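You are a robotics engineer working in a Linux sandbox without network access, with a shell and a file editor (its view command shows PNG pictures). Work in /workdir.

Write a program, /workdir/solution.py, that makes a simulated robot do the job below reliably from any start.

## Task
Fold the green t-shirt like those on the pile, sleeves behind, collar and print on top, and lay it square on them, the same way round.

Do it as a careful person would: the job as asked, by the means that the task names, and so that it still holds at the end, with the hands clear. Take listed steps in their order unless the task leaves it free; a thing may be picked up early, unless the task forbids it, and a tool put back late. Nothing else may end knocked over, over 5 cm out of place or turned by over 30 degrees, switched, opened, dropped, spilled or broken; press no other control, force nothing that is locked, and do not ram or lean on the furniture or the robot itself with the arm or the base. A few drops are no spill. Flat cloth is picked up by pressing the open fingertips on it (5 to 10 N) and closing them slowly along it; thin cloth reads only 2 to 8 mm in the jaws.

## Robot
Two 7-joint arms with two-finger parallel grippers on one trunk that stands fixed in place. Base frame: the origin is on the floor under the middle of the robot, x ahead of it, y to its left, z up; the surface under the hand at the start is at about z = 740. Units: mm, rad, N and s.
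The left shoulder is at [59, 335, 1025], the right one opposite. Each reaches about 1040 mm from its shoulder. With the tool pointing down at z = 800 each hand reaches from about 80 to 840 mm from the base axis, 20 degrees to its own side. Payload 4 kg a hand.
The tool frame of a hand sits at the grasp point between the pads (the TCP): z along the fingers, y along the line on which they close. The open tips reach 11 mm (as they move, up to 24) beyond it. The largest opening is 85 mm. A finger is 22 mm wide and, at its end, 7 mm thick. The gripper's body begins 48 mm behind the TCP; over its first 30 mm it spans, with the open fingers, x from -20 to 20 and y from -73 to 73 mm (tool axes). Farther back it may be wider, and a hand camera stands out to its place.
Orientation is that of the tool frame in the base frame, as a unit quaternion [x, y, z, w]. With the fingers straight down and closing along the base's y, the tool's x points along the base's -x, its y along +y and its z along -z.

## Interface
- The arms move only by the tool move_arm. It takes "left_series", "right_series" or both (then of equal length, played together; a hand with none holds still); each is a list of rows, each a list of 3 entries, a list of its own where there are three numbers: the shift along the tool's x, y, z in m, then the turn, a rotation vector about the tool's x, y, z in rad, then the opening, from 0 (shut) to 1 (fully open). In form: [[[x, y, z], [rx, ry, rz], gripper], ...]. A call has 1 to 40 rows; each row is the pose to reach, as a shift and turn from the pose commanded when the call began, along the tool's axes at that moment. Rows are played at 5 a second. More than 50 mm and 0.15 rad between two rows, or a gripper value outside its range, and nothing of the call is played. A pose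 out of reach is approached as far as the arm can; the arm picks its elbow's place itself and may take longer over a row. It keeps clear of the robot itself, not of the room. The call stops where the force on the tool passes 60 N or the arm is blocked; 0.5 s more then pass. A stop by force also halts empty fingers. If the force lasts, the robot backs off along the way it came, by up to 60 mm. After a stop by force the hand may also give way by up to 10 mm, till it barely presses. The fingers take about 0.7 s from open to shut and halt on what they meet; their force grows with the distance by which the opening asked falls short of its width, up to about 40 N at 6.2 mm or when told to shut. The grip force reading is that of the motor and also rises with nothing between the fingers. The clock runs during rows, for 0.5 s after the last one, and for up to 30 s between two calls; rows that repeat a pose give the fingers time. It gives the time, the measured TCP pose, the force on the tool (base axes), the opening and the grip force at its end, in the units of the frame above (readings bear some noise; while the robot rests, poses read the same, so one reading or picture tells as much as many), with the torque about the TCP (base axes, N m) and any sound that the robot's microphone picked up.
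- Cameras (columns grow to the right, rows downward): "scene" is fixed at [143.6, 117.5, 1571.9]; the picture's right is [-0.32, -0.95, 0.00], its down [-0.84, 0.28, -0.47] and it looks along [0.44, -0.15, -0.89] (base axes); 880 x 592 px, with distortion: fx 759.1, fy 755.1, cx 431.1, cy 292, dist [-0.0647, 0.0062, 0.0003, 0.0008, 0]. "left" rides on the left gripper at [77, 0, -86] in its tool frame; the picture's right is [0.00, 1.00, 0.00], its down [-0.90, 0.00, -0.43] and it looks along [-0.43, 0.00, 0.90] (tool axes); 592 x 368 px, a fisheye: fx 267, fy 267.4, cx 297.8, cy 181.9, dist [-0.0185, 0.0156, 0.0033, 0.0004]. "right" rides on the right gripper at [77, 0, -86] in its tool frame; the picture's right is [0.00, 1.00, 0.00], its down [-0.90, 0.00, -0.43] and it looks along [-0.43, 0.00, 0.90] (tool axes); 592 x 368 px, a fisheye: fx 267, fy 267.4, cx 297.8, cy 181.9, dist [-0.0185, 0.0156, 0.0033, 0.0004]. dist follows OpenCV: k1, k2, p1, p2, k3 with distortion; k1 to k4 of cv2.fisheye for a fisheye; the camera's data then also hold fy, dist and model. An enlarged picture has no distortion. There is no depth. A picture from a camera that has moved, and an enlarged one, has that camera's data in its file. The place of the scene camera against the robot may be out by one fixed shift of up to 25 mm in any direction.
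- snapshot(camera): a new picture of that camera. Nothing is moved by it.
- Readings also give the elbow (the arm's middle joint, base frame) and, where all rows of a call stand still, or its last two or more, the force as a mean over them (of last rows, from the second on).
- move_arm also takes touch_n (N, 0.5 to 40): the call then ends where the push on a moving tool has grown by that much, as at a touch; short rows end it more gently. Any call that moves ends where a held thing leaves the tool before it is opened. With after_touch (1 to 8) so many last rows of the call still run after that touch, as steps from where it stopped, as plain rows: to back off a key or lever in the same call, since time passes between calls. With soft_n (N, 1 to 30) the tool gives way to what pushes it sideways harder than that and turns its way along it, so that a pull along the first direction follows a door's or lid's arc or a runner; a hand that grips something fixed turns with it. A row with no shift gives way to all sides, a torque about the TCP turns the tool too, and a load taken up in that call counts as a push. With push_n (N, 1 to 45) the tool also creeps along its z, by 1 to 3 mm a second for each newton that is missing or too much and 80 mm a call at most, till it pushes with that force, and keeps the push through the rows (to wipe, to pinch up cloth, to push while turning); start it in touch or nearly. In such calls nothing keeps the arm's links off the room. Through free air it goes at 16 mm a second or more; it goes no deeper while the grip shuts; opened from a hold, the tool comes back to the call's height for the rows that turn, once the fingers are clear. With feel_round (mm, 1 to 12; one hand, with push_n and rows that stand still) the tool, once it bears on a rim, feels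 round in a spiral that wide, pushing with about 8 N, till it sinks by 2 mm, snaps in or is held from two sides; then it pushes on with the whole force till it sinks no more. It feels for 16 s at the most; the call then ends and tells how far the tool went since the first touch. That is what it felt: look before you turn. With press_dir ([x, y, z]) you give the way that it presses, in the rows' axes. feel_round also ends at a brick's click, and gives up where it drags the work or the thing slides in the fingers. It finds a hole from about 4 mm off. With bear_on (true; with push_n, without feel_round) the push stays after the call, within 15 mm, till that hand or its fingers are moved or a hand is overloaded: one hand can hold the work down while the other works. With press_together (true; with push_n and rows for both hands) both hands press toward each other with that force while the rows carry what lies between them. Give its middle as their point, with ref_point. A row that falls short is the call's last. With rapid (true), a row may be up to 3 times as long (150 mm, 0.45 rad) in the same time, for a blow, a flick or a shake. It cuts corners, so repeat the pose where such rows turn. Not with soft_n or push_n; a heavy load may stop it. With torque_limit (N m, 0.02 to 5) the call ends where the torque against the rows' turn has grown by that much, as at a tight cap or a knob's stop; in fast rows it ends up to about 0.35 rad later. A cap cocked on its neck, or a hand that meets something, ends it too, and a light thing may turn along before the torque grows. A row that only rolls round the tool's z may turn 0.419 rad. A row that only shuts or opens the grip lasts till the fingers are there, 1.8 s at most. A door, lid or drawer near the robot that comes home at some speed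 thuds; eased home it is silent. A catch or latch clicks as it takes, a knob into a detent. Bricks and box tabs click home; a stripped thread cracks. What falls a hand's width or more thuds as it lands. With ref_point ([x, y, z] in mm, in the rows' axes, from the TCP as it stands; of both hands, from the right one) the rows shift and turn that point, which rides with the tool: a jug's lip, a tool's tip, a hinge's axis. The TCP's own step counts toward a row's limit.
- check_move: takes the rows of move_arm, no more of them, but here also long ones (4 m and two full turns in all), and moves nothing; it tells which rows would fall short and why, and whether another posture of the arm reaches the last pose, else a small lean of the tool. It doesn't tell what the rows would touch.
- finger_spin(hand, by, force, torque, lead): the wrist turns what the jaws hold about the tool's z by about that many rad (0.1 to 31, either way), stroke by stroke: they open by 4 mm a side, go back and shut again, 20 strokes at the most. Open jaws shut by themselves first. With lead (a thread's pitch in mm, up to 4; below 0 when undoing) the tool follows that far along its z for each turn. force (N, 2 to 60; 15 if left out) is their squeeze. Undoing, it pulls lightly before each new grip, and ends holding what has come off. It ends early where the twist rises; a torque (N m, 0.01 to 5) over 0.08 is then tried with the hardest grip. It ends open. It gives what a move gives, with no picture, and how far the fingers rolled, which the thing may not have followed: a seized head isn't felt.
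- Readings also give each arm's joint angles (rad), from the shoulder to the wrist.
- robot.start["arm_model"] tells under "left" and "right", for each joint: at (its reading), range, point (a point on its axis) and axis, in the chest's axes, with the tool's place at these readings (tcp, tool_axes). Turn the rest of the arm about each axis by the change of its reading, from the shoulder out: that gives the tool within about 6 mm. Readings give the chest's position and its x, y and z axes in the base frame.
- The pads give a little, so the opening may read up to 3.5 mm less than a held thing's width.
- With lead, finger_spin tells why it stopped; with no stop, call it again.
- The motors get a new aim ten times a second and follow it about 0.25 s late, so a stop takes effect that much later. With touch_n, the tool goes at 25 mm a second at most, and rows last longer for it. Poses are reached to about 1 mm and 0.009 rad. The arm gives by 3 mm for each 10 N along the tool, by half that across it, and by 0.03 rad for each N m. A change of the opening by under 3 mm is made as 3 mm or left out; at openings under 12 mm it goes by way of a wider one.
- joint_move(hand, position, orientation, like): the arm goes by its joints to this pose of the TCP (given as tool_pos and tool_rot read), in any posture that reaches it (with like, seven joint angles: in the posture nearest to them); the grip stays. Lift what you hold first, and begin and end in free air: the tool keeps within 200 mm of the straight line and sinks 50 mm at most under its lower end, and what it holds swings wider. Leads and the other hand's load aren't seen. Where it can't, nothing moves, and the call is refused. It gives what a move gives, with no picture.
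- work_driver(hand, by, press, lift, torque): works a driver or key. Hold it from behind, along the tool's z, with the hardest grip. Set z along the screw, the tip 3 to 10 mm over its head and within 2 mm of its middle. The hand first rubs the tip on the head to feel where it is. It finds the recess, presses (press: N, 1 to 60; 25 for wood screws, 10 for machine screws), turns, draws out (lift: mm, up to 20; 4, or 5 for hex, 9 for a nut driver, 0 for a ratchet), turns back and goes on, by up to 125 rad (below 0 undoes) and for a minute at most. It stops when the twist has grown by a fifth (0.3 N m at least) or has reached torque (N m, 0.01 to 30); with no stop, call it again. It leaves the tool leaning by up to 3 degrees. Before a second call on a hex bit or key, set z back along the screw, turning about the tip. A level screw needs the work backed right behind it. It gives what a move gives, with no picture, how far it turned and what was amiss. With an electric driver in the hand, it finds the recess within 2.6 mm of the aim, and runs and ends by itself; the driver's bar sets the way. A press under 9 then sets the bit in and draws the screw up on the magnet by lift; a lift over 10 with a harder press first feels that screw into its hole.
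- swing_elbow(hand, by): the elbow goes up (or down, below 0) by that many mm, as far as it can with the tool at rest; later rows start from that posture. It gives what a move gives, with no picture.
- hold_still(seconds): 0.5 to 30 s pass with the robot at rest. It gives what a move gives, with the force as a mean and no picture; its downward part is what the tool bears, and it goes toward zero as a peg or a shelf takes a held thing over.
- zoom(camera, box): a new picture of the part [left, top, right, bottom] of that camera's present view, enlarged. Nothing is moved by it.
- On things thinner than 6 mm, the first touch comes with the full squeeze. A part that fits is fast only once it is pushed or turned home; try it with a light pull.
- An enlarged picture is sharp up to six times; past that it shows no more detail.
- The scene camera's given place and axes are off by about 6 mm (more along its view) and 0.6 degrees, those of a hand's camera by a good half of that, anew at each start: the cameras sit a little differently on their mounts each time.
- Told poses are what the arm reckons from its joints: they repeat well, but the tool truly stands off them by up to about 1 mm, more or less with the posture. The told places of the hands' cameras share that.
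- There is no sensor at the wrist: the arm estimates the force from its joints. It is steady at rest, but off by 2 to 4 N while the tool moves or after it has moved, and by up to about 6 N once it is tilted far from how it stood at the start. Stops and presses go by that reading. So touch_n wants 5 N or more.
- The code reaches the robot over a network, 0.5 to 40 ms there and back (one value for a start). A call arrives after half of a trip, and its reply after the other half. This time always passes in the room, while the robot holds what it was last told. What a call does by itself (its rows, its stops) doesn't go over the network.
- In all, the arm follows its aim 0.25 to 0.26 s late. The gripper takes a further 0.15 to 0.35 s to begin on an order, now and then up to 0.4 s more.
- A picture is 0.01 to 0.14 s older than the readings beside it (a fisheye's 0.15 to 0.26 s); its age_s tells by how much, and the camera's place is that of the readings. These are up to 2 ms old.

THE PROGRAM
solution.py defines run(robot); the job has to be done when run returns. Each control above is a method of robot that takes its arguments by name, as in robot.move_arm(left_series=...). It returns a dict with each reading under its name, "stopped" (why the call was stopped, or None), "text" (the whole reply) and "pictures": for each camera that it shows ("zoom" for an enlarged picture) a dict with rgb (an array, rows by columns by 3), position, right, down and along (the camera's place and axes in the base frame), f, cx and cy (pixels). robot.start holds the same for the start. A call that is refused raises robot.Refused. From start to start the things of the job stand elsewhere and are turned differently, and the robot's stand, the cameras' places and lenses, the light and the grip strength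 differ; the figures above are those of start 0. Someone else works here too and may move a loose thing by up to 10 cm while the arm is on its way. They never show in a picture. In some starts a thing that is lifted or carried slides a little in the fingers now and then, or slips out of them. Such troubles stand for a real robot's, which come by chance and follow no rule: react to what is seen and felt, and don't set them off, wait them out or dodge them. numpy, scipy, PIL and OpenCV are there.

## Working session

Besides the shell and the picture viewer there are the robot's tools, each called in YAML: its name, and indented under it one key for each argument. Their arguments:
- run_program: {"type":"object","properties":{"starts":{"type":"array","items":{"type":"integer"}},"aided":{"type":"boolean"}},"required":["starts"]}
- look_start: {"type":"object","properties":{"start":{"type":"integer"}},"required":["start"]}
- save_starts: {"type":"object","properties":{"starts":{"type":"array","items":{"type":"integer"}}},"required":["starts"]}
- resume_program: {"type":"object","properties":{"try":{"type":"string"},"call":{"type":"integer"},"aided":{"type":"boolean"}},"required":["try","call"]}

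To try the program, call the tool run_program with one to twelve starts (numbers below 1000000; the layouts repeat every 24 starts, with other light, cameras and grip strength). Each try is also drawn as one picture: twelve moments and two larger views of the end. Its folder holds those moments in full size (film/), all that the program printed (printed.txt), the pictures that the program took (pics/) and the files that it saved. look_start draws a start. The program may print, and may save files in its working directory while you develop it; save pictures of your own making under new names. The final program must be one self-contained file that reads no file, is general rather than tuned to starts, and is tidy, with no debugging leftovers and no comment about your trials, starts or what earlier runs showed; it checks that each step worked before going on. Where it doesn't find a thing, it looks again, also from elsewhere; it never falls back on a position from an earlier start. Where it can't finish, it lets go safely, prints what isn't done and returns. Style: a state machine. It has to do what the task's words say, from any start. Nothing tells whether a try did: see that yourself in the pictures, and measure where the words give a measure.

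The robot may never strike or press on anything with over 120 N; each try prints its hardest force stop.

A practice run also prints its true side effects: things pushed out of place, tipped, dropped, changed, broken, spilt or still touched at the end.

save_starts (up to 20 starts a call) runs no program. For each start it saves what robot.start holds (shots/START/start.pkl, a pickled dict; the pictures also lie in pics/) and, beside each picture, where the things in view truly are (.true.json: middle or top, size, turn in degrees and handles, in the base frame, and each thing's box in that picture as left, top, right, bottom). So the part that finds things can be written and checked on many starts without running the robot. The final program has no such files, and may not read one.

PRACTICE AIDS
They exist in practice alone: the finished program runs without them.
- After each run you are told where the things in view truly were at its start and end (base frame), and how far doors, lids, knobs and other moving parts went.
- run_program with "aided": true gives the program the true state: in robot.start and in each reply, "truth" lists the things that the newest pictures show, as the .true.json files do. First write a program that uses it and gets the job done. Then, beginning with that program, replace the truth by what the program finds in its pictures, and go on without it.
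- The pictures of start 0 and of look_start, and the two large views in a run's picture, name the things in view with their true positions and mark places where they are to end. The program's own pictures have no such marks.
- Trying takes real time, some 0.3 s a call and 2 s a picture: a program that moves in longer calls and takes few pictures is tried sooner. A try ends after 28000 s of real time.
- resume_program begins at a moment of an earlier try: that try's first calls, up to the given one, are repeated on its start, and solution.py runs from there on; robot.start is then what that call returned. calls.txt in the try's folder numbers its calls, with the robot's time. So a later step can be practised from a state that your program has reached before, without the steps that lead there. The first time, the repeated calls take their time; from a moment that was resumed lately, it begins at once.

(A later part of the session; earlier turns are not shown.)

View /workdir/pics/o.png

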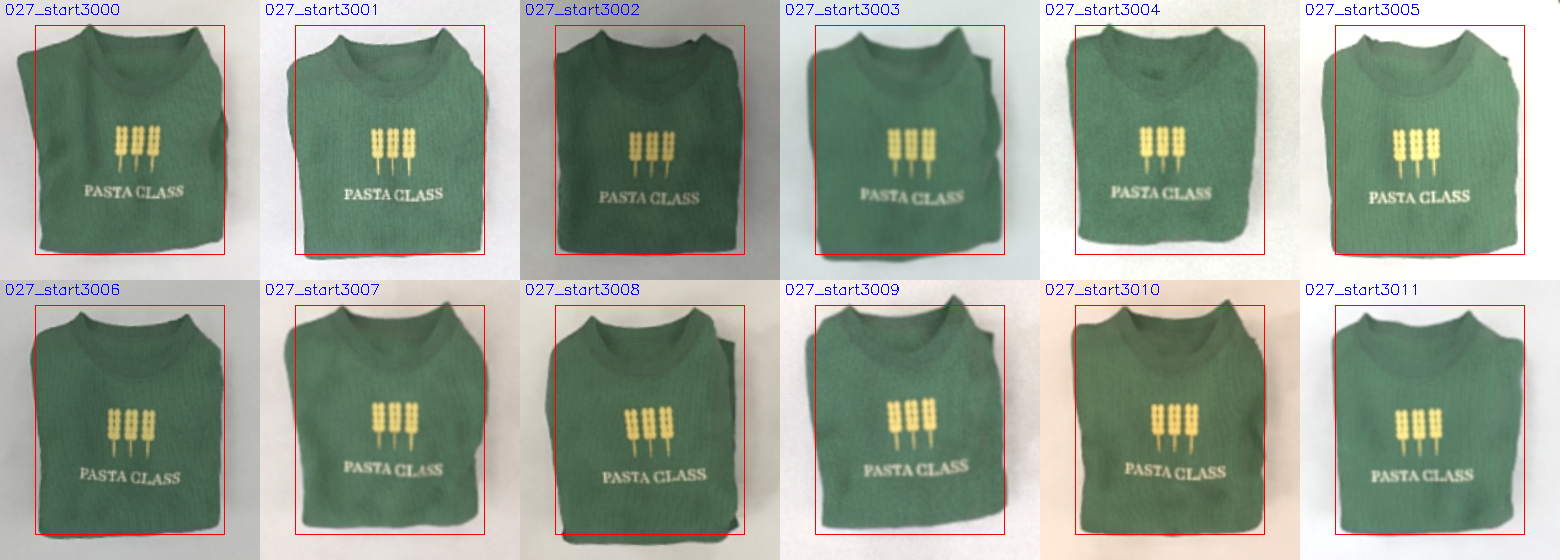

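View /workdir/runs/027_start3000/film.png

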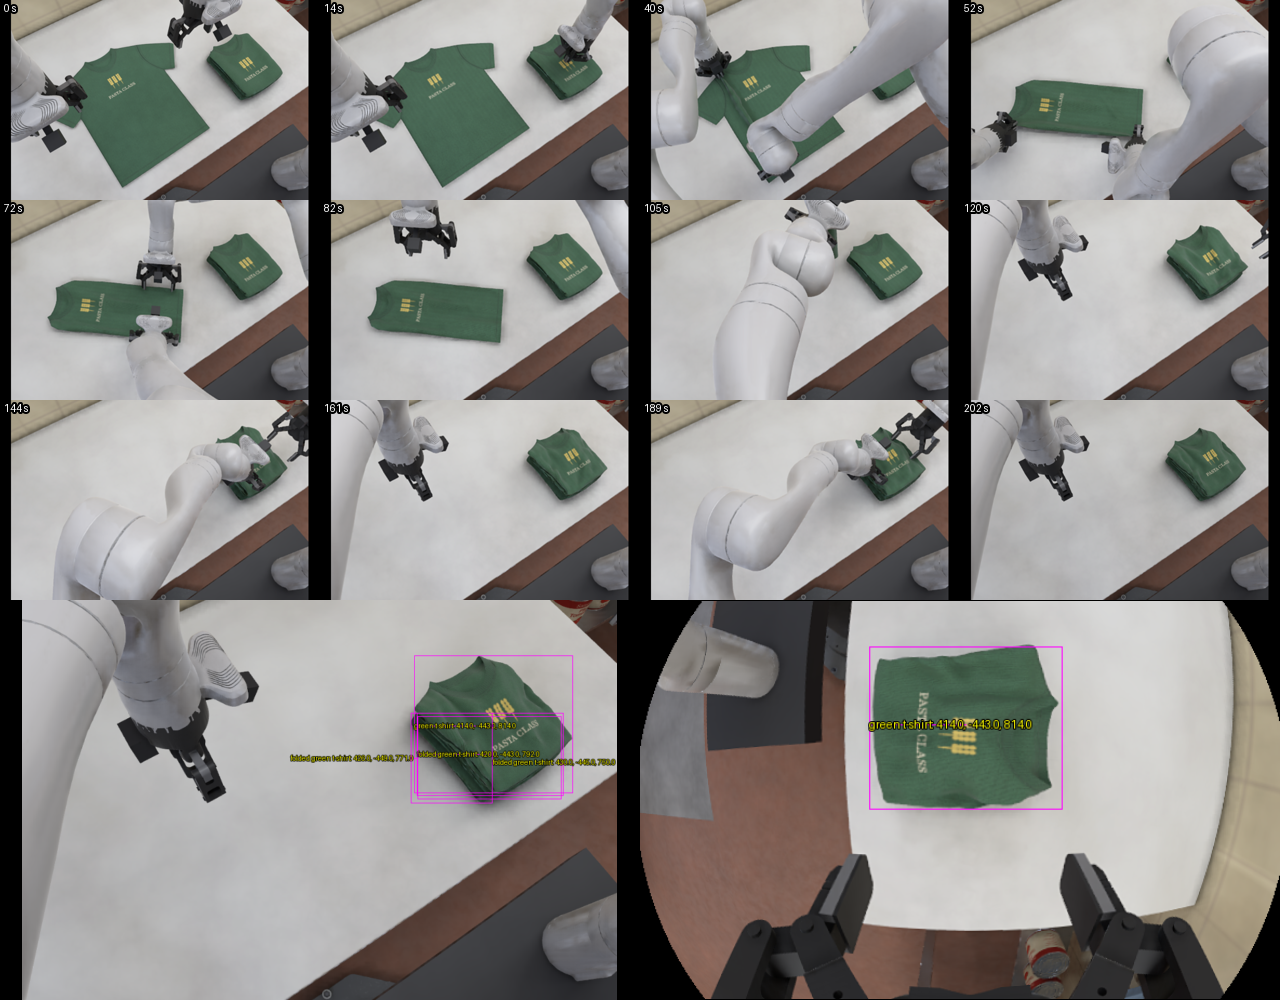

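```bash
cd /workdir && cmp solution.py dev/main.py && sed -n 1,400p dev/main.py
```

```text
"""Fold a flat T-shirt like those on the pile and lay it on them.

Both hands pinch the shirt along one fold line, lift it and lay it down in an S, which
puts both sides with their sleeves underneath.  They crease the folds at the hem, pinch
the strip across its middle, so that it hangs in half, lay it on the pile with the collar
half on top, and tuck and pat it square.  Units are mm and rad, in the base frame.
"""
import collections
import contextlib
import copy
import itertools

import cv2
import numpy as np
from scipy.optimize import minimize
from scipy.spatial import cKDTree
from scipy.spatial.transform import Rotation

HANDS = ("left", "right")
SIDE = {"left": 1.0, "right": -1.0}
TABLE_Z = 740.0
DOWN = Rotation.from_quat([0, 1, 0, 0])
CAMERA_IN_TOOL = np.array([77.0, 0.0, -86.0])
POSTURE = [-0.3, 0.45, -0.8, 1.5, 0.35, 1.35, 1.0]      # elbow out, wrist free to turn
WOUND_UP = 1.9          # a rolling joint that is turned further may run into its end
FINGER = 24.0           # shut fingertips beyond the TCP
PRESS_N = 7.0
EMPTY_WIDTH = 1.5       # jaws that read less than this hold nothing
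TEST_LIFT = 35.0        # cloth that slips out this low can be pinched again
MOST_VISITS = 5         # to any one state

SEAM_MARGIN = 19.0      # from the shoulder seam and the hem to the first pinches
SIDE_OPENING = 0.5
SIDE_RIDGE = 18.0       # depth of the cloth in the jaws
LANDING = 12.0          # cloth that the bend of the far fold takes up
LEAD = 28.0             # the hands run ahead of the sleeve, so that it trails smoothly
MIDDLE_OPENING = 0.65
MIDDLE_RIDGE = 20.0
MIDDLE_HALF = 40.0      # inboard, so that the jaws also bear the flaps and sleeves
MIDDLE_TILT = 0.7       # the wrists stay apart and the far arm reaches the pile
HANG_TILT = 0.8         # the jaws hold the outer corners of the hanging fold up
SETTLE = 8              # rows in which the hanging cloth stops swinging
CREASE_TILT = 0.45
CREASES = (0.13, 0.19, 0.255)       # shares of the strip's length, from the hem
PATS = (0.28, 0.5, 0.7)             # shares of the pile's length
PAT_INSET = 18.0
TOLERANCE = 20.0        # of the finished edges and print against the pile's


class Trouble(Exception):
    """A step did not work."""


class Lost(Trouble):
    """A hand no longer holds the cloth."""


# ---------------------------------------------------------------- poses
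# A pose is [x, y, z, yaw, lean, tilt, opening].  With all angles zero the fingers point
# down and close along y; lean swings them along that line, tilt toward the camera.

def axes(angle):
    """Unit vectors along and to the left of a heading."""
    return np.array([np.cos(angle), np.sin(angle)]), np.array([-np.sin(angle), np.cos(angle)])


def wrap(angle):
    return (angle + np.pi) % (2 * np.pi) - np.pi


def pose(xy, z, yaw, lean=0.0, tilt=0.0, opening=0.0):
    return np.array([xy[0], xy[1], z, yaw, lean, tilt, opening], float)


def rotation(p):
    return Rotation.from_euler("ZXY", p[..., 3:6]) * DOWN


def changed(poses, rise=0.0, back=0.0, opening=None):
    """The poses raised, drawn back along their fingers, or with another opening."""
    result = {}
    for hand, p in poses.items():
        p = p.copy()
        p[:3] += rotation(p).apply([0, 0, -back]) + [0, 0, rise]
        p[6] = p[6] if opening is None else opening
        result[hand] = p
    return result


def look_pose(xy, z, yaw):
    """Puts the hand camera at (xy, z), with the spot under it clear of the fingers."""
    p = pose(xy, z, yaw, tilt=0.21, opening=1.0)
    p[:3] -= rotation(p).apply(CAMERA_IN_TOOL)
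    return p


def along_poses(middle, z, heading, half, lean=0.0, tilt=0.0):
    """Hands on a lengthwise line, the left one at the collar; they lean to its right."""
    u, _ = axes(heading)
    return {"left": pose(middle + half * u, z, heading + np.pi, lean, tilt),
            "right": pose(middle - half * u, z, heading - np.pi, lean)}


def across_poses(middle, z, heading, lean=0.0, tilt=MIDDLE_TILT, half=MIDDLE_HALF, opening=0.0):
    """Hands on a crosswise line, tilted toward each other; they lean to the collar."""
    _, v = axes(heading)
    return {hand: pose(middle + side * half * v, z, heading + side * np.pi / 2, -side * lean, tilt, opening)
            for hand, side in SIDE.items()}


class Arms:
    """Moves the hands through waypoints, each a dict of hand -> pose."""

    def __init__(self, robot):
        self.robot = robot
        self.reply = robot.start
        self.opening = {hand: min(1.0, self.width(hand) / 85.0) for hand in HANDS}
        self.settled = True
        self.shoulder, self.links, self.bend_limit = {}, {}, {}
        for hand in HANDS:
            model = robot.start["arm_model"][hand]
            joints = np.array([model["point"][i] for i in (1, 3, 5)] + [model["tcp"]])
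            self.shoulder[hand] = joints[0] + robot.start["chest position"]
            self.links[hand] = np.linalg.norm(np.diff(joints, axis=0), axis=1)
            self.bend_limit[hand] = model["range"][5][1]

    def width(self, hand):
        return self.reply[hand + "_grip_width"]

    def pose(self, hand):
        turn = Rotation.from_quat(self.reply[hand + "_tool_rot"]) * DOWN.inv()
        yaw, lean, tilt = turn.as_euler("ZXY")
        centre = SIDE[hand] * 1.9       # each wrist has its room to turn on one side
        x, y, z = self.reply[hand + "_tool_pos"]
        return pose((x, y), z, centre + wrap(yaw - centre), lean, tilt, self.opening[hand])

    def poses(self):
        return {hand: self.pose(hand) for hand in HANDS}

    def margin(self, waypoints):
        """Room left to full stretch, to the sharpest wrist bend and to the shoulders."""
        margins = []
        for hand in waypoints[0]:
            upper, fore, gripper = self.links[hand]
            p = np.array([w[hand] for w in waypoints])
            pointing = rotation(p).apply([0, 0, 1])
            wrist = p[:, :3] - gripper * pointing
            line = wrist - self.shoulder[hand]
            reach = np.linalg.norm(line, axis=1)
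            sag = np.arccos(np.clip((reach ** 2 + fore ** 2 - upper ** 2) / (2 * reach * fore), -1, 1))
            slope, bearing = np.arcsin(line[:, 2] / reach) - sag, np.arctan2(line[:, 1], line[:, 0])
            forearm = np.c_[np.cos(slope) * np.cos(bearing), np.cos(slope) * np.sin(bearing), np.sin(slope)]
            bend = np.arccos((forearm * pointing).sum(axis=1))
            margins += [upper + fore - reach.max(), (self.bend_limit[hand] - bend.max()) * gripper]
            margins += [np.linalg.norm(wrist - s, axis=1).min() - 245 for s in self.shoulder.values()]
        return min(margins)

    def move(self, *waypoints, step=40.0, rows=1, slack=12.0, holding=False, **options):
        """Goes straight through the waypoints, in at least so many rows each, to within the slack."""
        hands = [hand for hand in HANDS if hand in waypoints[0]]
        path = [np.array([self.pose(hand) for hand in hands])]
        for waypoint in waypoints:
            start, goal = path[-1], np.array([waypoint[hand] for hand in hands])
            count = max(rows, np.linalg.norm((goal - start)[:, :3], axis=1).max() / step,
                        np.linalg.norm((goal - start)[:, 3:6], axis=1).max() / 0.115)
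            for share in np.linspace(0, 1, int(np.ceil(count)) + 1)[1:]:
                path.append(np.c_[(start + share * (goal - start))[:, :6], goal[:, 6]])
        for first in range(1, len(path), 40):
            part = np.array(path[first:first + 40])
            self._play({hand: part[:, i] for i, hand in enumerate(hands)}, options)
            if holding and not self.both_hold():
                raise Lost("the cloth slipped out of a hand")
            short = max(np.linalg.norm(self.pose(hand)[:3] - part[-1, i, :3]) for i, hand in enumerate(hands))
            if "touch_n" not in options and (self.reply["stopped"] or (short > slack and not options)):
                raise Trouble("a move ended early (%s)" % (self.reply["stopped"] or "out of reach"))

    def _play(self, paths, options):
        series = {}
        for hand, path in paths.items():
            now = self.pose(hand)
            back = rotation(now).inv()
            shifts = back.apply(path[:, :3] - now[:3]) / 1000
            turns = (back * rotation(path)).as_rotvec()
            series[hand + "_series"] = [[s.tolist(), t.tolist(), float(g)]
                                        for s, t, g in zip(shifts, turns, path[:, 6])]
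        try:
            self.reply = self.robot.move_arm(**series, **options)
        except self.robot.Refused as refusal:
            raise Trouble("a move was refused (%s)" % refusal) from refusal
        self.opening.update({hand: path[-1, 6] for hand, path in paths.items()})
        self.settled = False

    def joints(self, hand):
        return np.array(self.reply[hand + "_joint angles"])

    def unwind(self, hand, goal):
        """Goes by the joints to a pose in free air, with the elbow out and room for the wrist to turn."""
        try:
            self.reply = self.robot.joint_move(hand=hand, position=goal[:3].tolist(),
                                               orientation=rotation(goal).as_quat().tolist(), like=POSTURE)
        except self.robot.Refused as refusal:
            raise Trouble("the %s arm cannot be turned round (%s)" % (hand, refusal)) from refusal
        self.settled = False

    def holds(self, hand):
        return self.opening[hand] == 0 and self.width(hand) > EMPTY_WIDTH

    def both_hold(self):
        return all(self.holds(hand) for hand in HANDS)

    def press(self, *waypoints, rows=1):
        """Bears down on the cloth with the fingertips."""
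        tilt = min(p[5] for p in waypoints[0].values())
        self.move(*waypoints, rows=rows, push_n=PRESS_N, press_dir=[-np.sin(tilt), 0.0, np.cos(tilt)])

    def pinch(self):
        """Presses the open fingertips on the cloth and shuts them along it."""
        self.press(self.poses(), rows=7)
        half, shut = (changed(self.poses(), opening=opening) for opening in (self.opening["left"] / 2, 0.0))
        self.press(half, shut, shut)

    def pat(self, spots, clear):
        """Presses on the cloth at each pair of poses, rising by so much in between."""
        self.move(changed(spots[0], rise=clear + 45))
        for spot in spots:
            self.move(changed(spot, rise=clear), spot, step=20)
            self.press(self.poses(), rows=5)
            self.move(changed(spot, rise=clear))
        self.move(changed(spots[-1], rise=clear + 45))

    def feel_height(self, hand, xy):
        """Lowers the shut fingers at xy till they touch, and tells how high that is."""
        above = pose(xy, TABLE_Z + 200, self.pose(hand)[3])
        self.move({hand: above})
        self.move(changed({hand: above}, rise=-190), step=10, touch_n=PRESS_N)
        height = self.pose(hand)[2] - FINGER + 2
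        self.move({hand: above})
        return height

    def lower(self, z):
        """Brings the hands down to that height or to a touch, as far as the arms can."""
        for _ in range(4):
            drop = min(p[2] for p in self.poses().values()) - z
            if drop > 5:
                self.move(changed(self.poses(), rise=-drop), step=20, touch_n=PRESS_N)
            if self.reply["stopped"]:
                return

    def let_go(self, opening):
        """Opens the jaws a little and draws them off the cloth."""
        self.move(changed(self.poses(), opening=opening))
        self.move(changed(self.poses(), back=45), changed(self.poses(), back=45, rise=70), step=25)

    def picture(self, camera):
        """Pictures lag behind the readings, so the arms come to rest first."""
        if not self.settled:
            self.reply, self.settled = self.robot.hold_still(seconds=0.5), True
        return self.robot.snapshot(camera=camera)["pictures"][camera]


# ---------------------------------------------------------------- seeing

def project(picture, points):
    """Pixel coordinates of base-frame points."""
    rays = points - picture["position"]
    x, y, z = (rays @ picture[axis] for axis in ("right", "down", "along"))
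    k = picture["dist"]
    if picture["model"] == "fisheye":
        radius = np.hypot(x, y) + 1e-9
        angle = np.arctan2(radius, z)
        scale = angle * np.polyval([k[3], k[2], k[1], k[0], 1], angle ** 2) / radius
        a, b = x * scale, y * scale
    else:
        a, b = x / z, y / z
        r2 = a * a + b * b
        scale = np.polyval([k[4], k[1], k[0], 1], r2)
        a, b = (a * scale + 2 * k[2] * a * b + k[3] * (r2 + 2 * a * a),
                b * scale + 2 * k[3] * a * b + k[2] * (r2 + 2 * b * b))
    return picture["f"] * a + picture["cx"], picture["fy"] * b + picture["cy"]


class TopView:
    """A picture laid out on a level plane round a spot, with the table made neutral grey."""

    def __init__(self, picture, z, centre, radius, cell):
        self.cell = cell
        steps = np.arange(-radius, radius, cell)
        self.xy = np.stack(np.meshgrid(centre[0] + steps, centre[1] + steps, indexing="ij"), -1)
        columns, rows = project(picture, np.dstack([self.xy, np.full(self.xy.shape[:2], z)]))
        rgb = cv2.GaussianBlur(picture["rgb"].astype(np.float32), (0, 0), 0.7)
        level = rgb.min(axis=2)
        rgb *= 200 / np.median(rgb[level > 0.75 * np.percentile(level, 98)], axis=0)
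        self.rgb = cv2.remap(rgb, columns.astype(np.float32), rows.astype(np.float32), cv2.INTER_LINEAR)
        height, width = level.shape
        self.seen = (columns > 1) & (columns < width - 2) & (rows > 1) & (rows < height - 2)
        red, green, blue = cv2.split(self.rgb)
        self.cloth = self.seen & (np.minimum(green - red, 2 * (green - blue)) > 0.1 * (green + 20))

    def grown(self, mask, by):
        size = 2 * int(np.ceil(abs(by) / self.cell)) + 1
        kernel = cv2.getStructuringElement(cv2.MORPH_ELLIPSE, (size, size))
        return (cv2.dilate if by > 0 else cv2.erode)(mask.astype(np.uint8), kernel) > 0

    def patches(self, least_area=6000):
        """The green things in view, the largest first."""
        contours, _ = cv2.findContours(self.cloth.astype(np.uint8), cv2.RETR_EXTERNAL, cv2.CHAIN_APPROX_NONE)
        contours = [c for c in contours if cv2.contourArea(c) * self.cell ** 2 > least_area]
        return sorted((Patch(self, c) for c in contours), key=lambda patch: -patch.area)

    def emblem(self, where):
        """Middle of the yellow print on green cloth within a mask, if it shows there."""
        red, green, blue = cv2.split(self.rgb)
        yellow = where & self.grown(self.grown(self.cloth, 20), -26) & (red - blue > 35) & (red > 0.9 * green)
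        return self.xy[yellow].mean(axis=0) if yellow.sum() * self.cell ** 2 > 300 else None

    def patch_at(self, xy):
        return min(self.patches(), key=lambda patch: np.linalg.norm(patch.centre - xy), default=None)

    def edges(self):
        """Points where green cloth borders on bare table."""
        bare = self.seen & ~self.cloth & (self.rgb.min(axis=2) > 110)
        bare = self.grown(self.grown(bare, -8), 8)
        rim = self.cloth & ~self.grown(self.cloth, -self.cell)
        return self.xy[rim & self.grown(bare, 4)]


class Patch:
    """The outline of a garment seen from above, with its print."""

    def __init__(self, view, contour):
        mask = cv2.drawContours(np.zeros(view.cloth.shape, np.uint8), [contour], 0, 1, cv2.FILLED) > 0
        self.outline = view.xy[contour[:, 0, 1], contour[:, 0, 0]]
        self.tree = cKDTree(self.outline)
        self.area = mask.sum() * view.cell ** 2
        self.centre = view.xy[mask].mean(axis=0)
        self.whole = view.seen[view.grown(mask, 4)].all() and not (mask[[0, -1]].any() or mask[:, [0, -1]].any())
        self.emblem = self.heading = None
        red, _, blue = cv2.split(view.rgb)
        ink = np.maximum(red - np.median(red[mask]) - 22, 0) * view.grown(mask, -14)
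        emblem = ink * (red - blue > 35)
        words = ink * ~view.grown(emblem > 0, 12)
        if (emblem > 0).sum() * view.cell ** 2 > 300 and (words > 0).sum() * view.cell ** 2 > 100:
            self.emblem, below = (np.tensordot(w, view.xy, 2) / w.sum() for w in (emblem, words))
            self.heading = np.arctan2(*(self.emblem - below)[::-1])

    def align(self):
        """Moves centre and heading onto the mirror line, and measures the ends along it."""
        def asymmetry(guess):
            _, v = axes(self.heading + guess[1] / 200)
            aside = (self.outline[::3] - self.centre) @ v - guess[0]
            return np.minimum(self.tree.query(self.outline[::3] - 2 * aside[:, None] * v)[0], 25).mean()

        best = minimize(asymmetry, [0, 0], method="Nelder-Mead",
                        options={"initial_simplex": [[0, 0], [5, 0], [0, 15]], "xatol": 0.1, "fatol": 0.01})
        self.asymmetry = best.fun
        self.heading = wrap(self.heading + best.x[1] / 200)
        self.u, self.v = axes(self.heading)
        self.centre = self.centre + best.x[0] * self.v
        self.along, self.aside = self.place(self.outline).T
        ends = self.along[abs(self.aside) < 60]
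        self.bottom = np.median(ends[ends <= ends.mean()])
        self.top = self.along.max()
        self.length = self.top - self.bottom

    def moved(self, emblem, heading):
        """A copy that lies with its print at this place and has this heading."""
        twin = copy.copy(self)
        twin.emblem, twin.heading, (twin.u, twin.v) = emblem, heading, axes(heading)
        twin.centre = emblem - self.place(self.emblem) @ [twin.u, twin.v]
        twin.outline = twin.centre + np.c_[self.along, self.aside] @ [twin.u, twin.v]
        twin.tree = cKDTree(twin.outline)
        return twin

    def fitted(self, edges):
        """A copy shifted and turned onto these edge points, and their mean distance from it."""
        def misfit(guess):
            along, aside = ((edges - self.emblem - guess[:2]) @ axis for axis in axes(guess[2] / 200))
            return np.minimum(self.tree.query(self.emblem + np.c_[along, aside])[0], 25).mean()

        best = minimize(misfit, [0, 0, 0], method="Nelder-Mead",
                        options={"initial_simplex": np.r_[[[0, 0, 0]], 8 * np.eye(3)], "xatol": 0.2, "fatol": 0.01})
        return self.moved(self.emblem + best.x[:2], self.heading + best.x[2] / 200), best.fun

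    def place(self, points):
        """How far points lie toward the collar and to the left of the centre."""
        return (points - self.centre) @ np.transpose([self.u, self.v])

    def bounds(self, other):
        """The box round another patch, along and across this one."""
        outline = self.place(other.outline)
        return np.r_[outline.min(axis=0), outline.max(axis=0)]

    def at(self, along, aside=0.0):
        return self.centre + along * self.u + aside * self.v

    def sides(self, share):
        """Right and left edge, that share of the length above the lower end."""
        row = self.aside[abs(self.along - self.bottom - share * self.length) < 4]
        return np.array([row.min(), row.max()])
```

```bash
cd /workdir && sed -n 400,800p dev/main.py
```

```text
    def width(self, *shares):
        return np.mean([np.ptp(self.sides(share)) for share in shares])


# ---------------------------------------------------------------- the job

class Job:
    """Each state does one step, checks it and returns the next state."""

    def __init__(self, robot):
        self.arms = Arms(robot)
        self.pictures = list(robot.start["pictures"].values())
        self.table = TABLE_Z
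        self.near = self.far = None                 # the hand on the pile's side, and the other
        self.shirt_guess = self.pile_guess = None
        self.shirt = self.strip = self.pile = self.top = None
        self.pile_top = None
        self.fold = None                            # from the shirt's mirror line to the side folds
        self.station = self.side_tilt = None        # where and how the strip is laid
        self.middle = self.drop = None              # where it is pinched, and how far it then hangs
        self.creased = self.laid = False
        self.squarings = 0

    # -- looking

    def park_pose(self, hand, y, yaw=np.pi / 2):
        """Out of the way, and far enough from the shoulder for the arm to keep its posture."""
        return pose((520, y), self.table + 240, SIDE[hand] * yaw, opening=1.0)

    def survey(self, hand, xy, heading, z, distance, turn, other):
        """Measures the garment at height z near xy from straight above, centring the view on it."""
        for _ in range(4):
            self.arms.move({hand: look_pose(xy, z + distance, heading + SIDE[hand] * turn), **other}, slack=np.inf)
            patch = TopView(self.arms.picture(hand), z, xy, 0.85 * distance, distance / 330).patch_at(xy)
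            if patch is None:
                return None
            if patch.heading is not None:
                patch.align()
                centred = np.linalg.norm(patch.centre - xy) < 0.09 * distance and abs(patch.heading - heading) < 0.15
                if patch.whole and centred:
                    return patch
                heading = np.clip(patch.heading, -1.3, 1.3)
            xy = patch.centre
        return None

    def survey_folded(self, xy, heading, z, other):
        """Strip and pile get the same view, so that the camera's own error cancels between them."""
        return self.survey(self.near, xy, heading, z, 345, np.pi / 2, other)

    def seen_close(self, patch, z, radius, most):
        """The patch moved onto the cloth edges that the lowered hands see, or None if it is further off."""
        edges = np.vstack([TopView(self.arms.picture(hand), z, self.arms.pose(hand), radius, 1.5).edges()
                           for hand in HANDS])
        if len(edges) < 60:
            return None
        fitted, misfit = patch.fitted(edges)
        return fitted if misfit < 9 and np.linalg.norm(fitted.outline - patch.outline, axis=1).mean() < most else None

    def prepare(self):
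        """Turns round an arm that stands with its elbow in or its wrist wound the wrong way."""
        for hand in HANDS:
            joints = self.arms.joints(hand)
            if not joints[2] < 0 < joints[6]:
                x, y, z = self.arms.pose(hand)[:3]
                self.arms.unwind(hand, pose((x, y), max(z, self.table + 280), SIDE[hand] * np.pi / 2))
        return self.search

    def search(self):
        """Finds shirt and pile roughly, in the pictures at hand and then from overviews."""
        for x, y in (480, 250), (380, 380), (600, 150), (None, None):
            patches = sorted((patch for picture in self.pictures
                              for patch in TopView(picture, self.table, (450, 0), 750, 4.0).patches(10000)
                              if 150 < patch.centre[0] < 750), key=lambda patch: -patch.area)
            self.pictures = []
            apart = [patch for patch in patches if np.linalg.norm(patch.centre - patches[0].centre) > 300]
            if apart:
                self.shirt_guess = patches[0].centre, np.clip(patches[0].heading or 0.0, -0.5, 0.5)
                self.pile_guess = apart[0].centre
                return self.measure_pile
            if x is not None:
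                overview = {hand: look_pose((x, side * y), self.table + 500, 0.0) for hand, side in SIDE.items()}
                self.arms.move(overview, slack=np.inf)
                self.pictures = [self.arms.picture(camera) for camera in ("scene",) + HANDS]
        raise Trouble("the shirt and the pile were not both found")

    def measure_pile(self):
        """Takes the pile's height by touch, then its place, heading and size from above."""
        self.near, self.far = HANDS if self.pile_guess[1] > 0 else HANDS[::-1]
        rough = self.survey_folded(self.pile_guess, 0.0, self.table + 50, {})
        if rough is None:
            return self.search
        self.pile_top = self.arms.feel_height(self.near, rough.centre)
        self.pile = self.survey_folded(rough.centre, rough.heading, self.pile_top - 14, {})
        if self.pile is None or self.pile.asymmetry > 6 or self.pile_top < self.table + 10:
            return self.search
        self.fold = self.pile.width(0.3, 0.5, 0.7) / 2 + 1
        return self.measure_shirt

    def measure_shirt(self):
        """Looks at the open shirt with the hand that has more room to do so."""
        xy, heading = self.shirt_guess
        other, hand = sorted(HANDS, key=lambda h: self.arms.margin(
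            [{h: look_pose(xy, self.table + 555, heading + np.pi)}]))
        aside = {other: self.park_pose(other, SIDE[other] * 430, np.pi)}
        shirt = self.survey(hand, xy, heading, self.table + 3, 550, np.pi, aside)
        if shirt is None:
            return self.search
        if shirt.asymmetry > 8 or shirt.area < 3 * self.pile.area:
            raise Trouble("the shirt does not lie open")
        self.shirt, self.shirt_guess, self.strip = shirt, (shirt.centre, shirt.heading), None
        return self.plan_sides

    # -- folding the sides behind

    def side_path(self, centre, heading, tilt):
        """Waypoints from the pinch on the left fold line to a strip with this centre and heading."""
        shirt, fold = self.shirt, self.fold
        shoulder = shirt.along[(abs(abs(shirt.aside) - fold) < 3) & (shirt.along > 0)].mean()
        half = (shoulder - shirt.bottom) / 2 - SEAM_MARGIN
        start = shirt.at((shoulder + shirt.bottom) / 2, fold - (8 if self.strip else 0))
        hanging = fold + np.ptp(shirt.aside) / 2 - SIDE_RIDGE
        body = 2 * fold - SIDE_RIDGE + LANDING / 2
        touch = SIDE_RIDGE + 2 * body - hanging
        floor = self.table + FINGER
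        _, v = axes(heading)

        def lay(inward, height, lean):
            """The fingertips this far inside the strip's left edge and above the table."""
            spot = centre + (fold - inward + FINGER * np.sin(lean)) * v
            return along_poses(spot, self.table + height + FINGER * np.cos(lean), heading, half + 1.5, lean, tilt)

        over = centre + (fold - touch + 8) * v
        lift = [along_poses(start, floor, shirt.heading, half, 0.0, tilt),
                along_poses(start - 20 * shirt.v, floor + 100, shirt.heading, half + 1.5, 0.1, tilt)]
        for share in 0.25, 0.6, 1.0:
            lift.append(along_poses((1 - share) * (start - 50 * shirt.v) + share * over,
                                    floor + 140 + share * (hanging - 120),
                                    shirt.heading + share * (heading - shirt.heading), half + 1.5, 0.25, tilt))
        down = [lay(touch - 5, hanging + 10, 0.25), lay(touch + 40 + LEAD, hanging - 40, 0.25),
                lay(SIDE_RIDGE + body + 4, body - 4, 0.25), lay(SIDE_RIDGE + 0.53 * body, 0.58 * body, 0.35),
                lay(SIDE_RIDGE + 35, 34, 0.55), lay(SIDE_RIDGE, 17, 0.6)]
        return lift, down

    def plan_sides(self):
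        """Chooses where the strip is to lie, so that both arms have room for every step."""
        nearest = min(self.shirt.outline[:, 0].min(), self.pile.outline[:, 0].min())
        plans = []
        for tilt in 0.0, 0.25, 0.5:
            for x, y, heading in itertools.product(range(460, 601, 20), range(-60, 181, 30), (0.6, 0.75, 0.9)):
                centre, (u, v) = np.array([x, y], float), axes(heading)
                corners = np.array([centre + a * self.shirt.length / 2 * u + b * self.fold * v
                                    for a in (-1, 1) for b in (-1, 1)])
                if corners[:, 0].min() < nearest + 10 or self.pile.tree.query(corners)[0].min() < 90:
                    continue
                lift, down = self.side_path(centre, heading, tilt)
                middle = across_poses(centre, self.table + FINGER, heading)
                later = self.arms.margin(lift[2:] + down + [middle])
                plans.append((min(later, self.arms.margin(lift[:2]) + 40), later, x, y, heading, tilt))
            if plans and max(plans)[0] > 45:
                break
        if not plans or max(plans)[0] < 10:
            raise Trouble("the shirt is out of reach")
        *_, x, y, heading, self.side_tilt = max(plans)
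        self.station = np.array([x, y], float), heading
        return self.pinch_side

    def side_spots(self, rise):
        return changed(self.side_path(*self.station, self.side_tilt)[0][0], rise=rise, opening=SIDE_OPENING)

    def pinch_side(self):
        """Takes the left fold line at shoulder and hem, on the open shirt or on a poor strip."""
        self.arms.move(self.side_spots(110), self.side_spots(16))
        seen = self.seen_close(self.strip or self.shirt, self.table + (11 if self.strip else 4), 150, 30)
        if seen:
            self.shirt = self.shirt.moved(seen.emblem, seen.heading)
            self.arms.move(self.side_spots(14), self.side_spots(6))
            self.arms.pinch()
            if self.arms.both_hold():
                self.table = self.arms.pose("right")[2] - FINGER - 2
                return self.fold_sides
        self.arms.let_go(SIDE_OPENING)
        return self.measure_strip if self.strip else self.measure_shirt

    def fold_sides(self):
        """Lifts the shirt by its left fold line and lays it down with both sides underneath."""
        lift, down = self.side_path(*self.station, self.side_tilt)
        self.arms.move(changed(lift[0], rise=TEST_LIFT), step=20, holding=True)
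        self.arms.move(*lift[1:], *lift[-1:] * SETTLE, step=28, holding=True)
        self.arms.move(*down, step=20)
        self.arms.let_go(0.25)
        self.shirt_guess, self.creased = self.station, False
        return self.measure_strip

    def measure_strip(self):
        """Checks that the strip is as wide as the pile, with the print in its middle."""
        xy, heading = self.shirt_guess
        aside = self.park_pose(self.far, xy[1] + SIDE[self.far] * 370, np.pi / 2 + SIDE[self.far] * heading)
        self.arms.move(changed(self.arms.poses(), rise=60))
        self.strip = strip = self.survey_folded(xy, heading, self.table + 9, {self.far: aside})
        if abs(self.arms.joints(self.far)[::2]).max() > WOUND_UP:
            with contextlib.suppress(Trouble):
                self.arms.unwind(self.far, aside)
        if strip is None:
            return self.measure_shirt
        self.shirt_guess = strip.centre, strip.heading
        widths = np.array([strip.width(share) for share in (0.1, 0.3, 0.5, 0.7)])
        if abs(widths - 2 * self.fold).max() < 20 and abs(strip.place(strip.emblem)[1]) < 14 and strip.asymmetry < 6:
            return self.pinch_middle if self.creased else self.crease_hem
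        self.shirt = self.shirt.moved(strip.emblem, strip.heading)
        return self.plan_sides

    def crease_hem(self):
        """Presses the folds of the short flaps at the hem, which would spring open when they hang."""
        strip = self.strip
        spots = [across_poses(strip.at(strip.bottom + share * strip.length, strip.sides(share).mean()),
                              self.table + 23, strip.heading, 0.0, CREASE_TILT, strip.width(share) / 2 - 8, 1.0)
                 for share in CREASES]
        self.arms.pat(spots, 30)
        self.creased = True
        return self.measure_strip

    # -- folding in half onto the pile

    def pinch_middle(self):
        """Takes all layers across the strip, a little nearer to the hem than to the collar."""
        strip = self.strip
        along = strip.bottom + self.shirt.length / 2 - 12
        self.middle = strip.at(along, strip.sides(0.48).mean())
        self.drop = self.shirt.length / 2 + 12 - MIDDLE_RIDGE
        spots = across_poses(self.middle, self.table + FINGER, strip.heading, opening=MIDDLE_OPENING)
        self.arms.move(changed(spots, rise=65, back=30), slack=np.inf)
        self.arms.move(changed(spots, rise=50), changed(spots, rise=12))
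        if self.seen_close(strip, self.table + 11, 260, 16):
            self.arms.pinch()
            if self.arms.both_hold():
                return self.carry
        self.arms.let_go(MIDDLE_OPENING)
        return self.measure_strip

    def hang_poses(self, xy, heading, lean):
        """The hands high enough for the halved strip to clear the pile."""
        return across_poses(xy, self.pile_top + self.drop + 46, heading, lean, HANG_TILT)

    def carry(self):
        """Lifts the strip till it hangs in half and turns it toward the pile."""
        pile, heading = self.pile, self.strip.heading
        self.arms.move(across_poses(self.middle, self.table + FINGER + TEST_LIFT, heading), step=20, holding=True)
        self.arms.move(across_poses(self.middle, self.table + 140, heading),
                       across_poses(self.middle, self.table + self.drop + 40, heading, 0.2, HANG_TILT),
                       step=25, holding=True)
        self.arms.move(self.hang_poses((self.middle + pile.at(pile.top)) / 2, (heading + pile.heading) / 2, 0.35),
                       step=32, holding=True)
        return self.aim

    def aim(self):
        """Hangs the strip over the pile's collar edge and looks whether the pile is still there."""
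        pile = self.pile
        for along in pile.top, pile.bottom + 50:
            over = self.hang_poses(pile.at(along), pile.heading, 0.5)
            self.arms.move(over, over, step=32, holding=True)
            views = [TopView(self.arms.picture(hand), self.pile_top - 3, pile.centre, 190, 1.2) for hand in HANDS]
            unhidden = abs(pile.place(views[0].xy)[..., 0] - along) > 50
            found = [emblem for emblem in (view.emblem(unhidden) for view in views) if emblem is not None]
            if found:
                emblem = np.mean(found, axis=0)
                if along > 0 and np.linalg.norm(emblem - pile.emblem) < 14:
                    return self.lay
                self.pile = pile.moved(emblem, pile.heading)
                return self.aim
        raise Trouble("the pile is no longer to be seen")

    def lay(self):
        """Lands the free ends at the collar edge and lowers the fold toward the opposite one."""
        pile = self.pile
        far, near = pile.top, pile.bottom + MIDDLE_RIDGE - 4
        floor = self.pile_top + FINGER - 8
        stages = ((0.0, self.drop - 3, 0.5, HANG_TILT), (0.5, 0.54 * self.drop, 0.3, HANG_TILT),
                  (0.85, 53, 0.2, (HANG_TILT + MIDDLE_TILT) / 2), (1.0, 18, 0.2, MIDDLE_TILT))
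        self.arms.move(*(across_poses(pile.at(far + share * (near - far)), floor + height, pile.heading, lean, tilt)
                         for share, height, lean, tilt in stages), step=20)
        self.arms.let_go(0.35)
        self.laid = True
        return self.inspect

    # -- squaring it on the pile

    def pile_poses(self, along, aside, height, half, opening=1.0):
        """The hands on either side of a spot over the pile."""
        return across_poses(self.pile.at(along, aside), self.pile_top + height, self.pile.heading,
                            half=half, opening=opening)

    def inspect(self):
        """Compares the top of the stack with the pile as it was."""
        pile = self.pile
        aside = {self.far: self.park_pose(self.far, pile.centre[1] + SIDE[self.far] * 480)}
        self.arms.move(aside, slack=np.inf)
        self.top = self.survey_folded(pile.centre, pile.heading, self.pile_top + 18, aside)
        if self.top is None:
            raise Trouble("the shirt does not lie on the pile with its print up")
        off = pile.place(self.top.emblem) - pile.place(pile.emblem)
        worst = max(abs(pile.bounds(self.top) - pile.bounds(pile)).max(), abs(off).max())
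        if self.squarings and worst < TOLERANCE and (abs(off[1]) < 12 or self.squarings > 1):
            return self.finish
        if self.squarings > 2 or worst > 3 * TOLERANCE:
            raise Trouble("the shirt lies on the pile, but not square on it")
        return self.centre_collar if abs(off[1]) > 8 else self.tuck

    def centre_collar(self):
        """Slides the upper half under light fingertips till its print lies over the pile's."""
        along, aside = self.pile.place(self.top.emblem)
        shift = np.clip(self.pile.place(self.pile.emblem)[1] - aside, -30, 30)
        self.arms.move(*(self.pile_poses(along + 15, aside, height, 62) for height in (160, 72, 28)))
        self.arms.press(self.arms.poses(), rows=5)
        height = self.arms.pose(self.near)[2] + 5 - self.pile_top
        slid = self.pile_poses(along + 15, aside + shift, height, 62)
        self.arms.move(self.pile_poses(along + 15, aside, height, 62), slid, step=5)
        self.arms.move(changed(slid, rise=70))
        return self.tuck

    def tuck(self):
        """Pushes the side folds in from both sides, just above the pile."""
        half = self.fold + 1
        self.arms.move(self.pile_poses(70, 0, 110, half + 55, 0.5))
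        for share in 0.85, 0.5:
            along = self.pile.bottom + share * self.pile.length
            outside = self.pile_poses(along, 0, 26, half + 45, 0.5)
            inside = self.pile_poses(along, 0, 26, half, 0.5)
            self.arms.move(outside)
            self.arms.move(inside, inside, changed(outside, rise=5), step=10)
        self.arms.move(changed(outside, rise=70))
        return self.pat

    def pat(self):
        """Presses the side folds flat."""
        self.arms.pat([self.pile_poses(self.pile.bottom + share * self.pile.length, 0, 28, self.fold - PAT_INSET)
                       for share in PATS], 44)
        self.squarings += 1
        return self.inspect

    # -- ending

    def finish(self):
        print("The shirt is folded and lies square on the pile.")
        return None

    def set_down(self):
        """Lowers whatever the hands still hold onto the free table and lets go."""
        poses = self.arms.poses()
        middle = np.mean(list(poses.values()), axis=0)
        if middle[2] > self.table + 180:
            for p in poses.values():
                p[:2] += self.station[0] - middle[:2]
            with contextlib.suppress(Trouble):
                self.arms.move(poses, step=25)
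            self.shirt_guess = self.station
        self.arms.lower(self.table + FINGER + 10)
        self.arms.let_go(SIDE_OPENING)
        return self.measure_strip if self.strip else self.measure_shirt

    def give_up(self, reason):
        """Leaves the hands empty and clear, as far as they can still move, and tells what is left."""
        with contextlib.suppress(Trouble):
            if any(self.arms.holds(hand) for hand in HANDS):
                self.set_down()
        for hand in HANDS:
            with contextlib.suppress(Trouble):
                here = {hand: self.arms.pose(hand)}
                self.arms.move(changed(here, opening=1.0))
                self.arms.move(changed(here, rise=max(0.0, self.table + 250 - here[hand][2]), opening=1.0))
        undone = "squared on the pile" if self.laid else "folded and laid on the pile"
        print("The shirt has not been %s: %s." % (undone, reason))


def run(robot):
    job = Job(robot)
    state, visits = job.prepare, collections.Counter()
    try:
        while state:
            visits[state] += 1
            if visits[state] > MOST_VISITS:
                raise Trouble("the step '%s' keeps failing" % state.__name__.replace("_", " "))
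            try:
                state = state()
            except Lost:
                state = job.set_down
    except Trouble as trouble:
        job.give_up(trouble)
```

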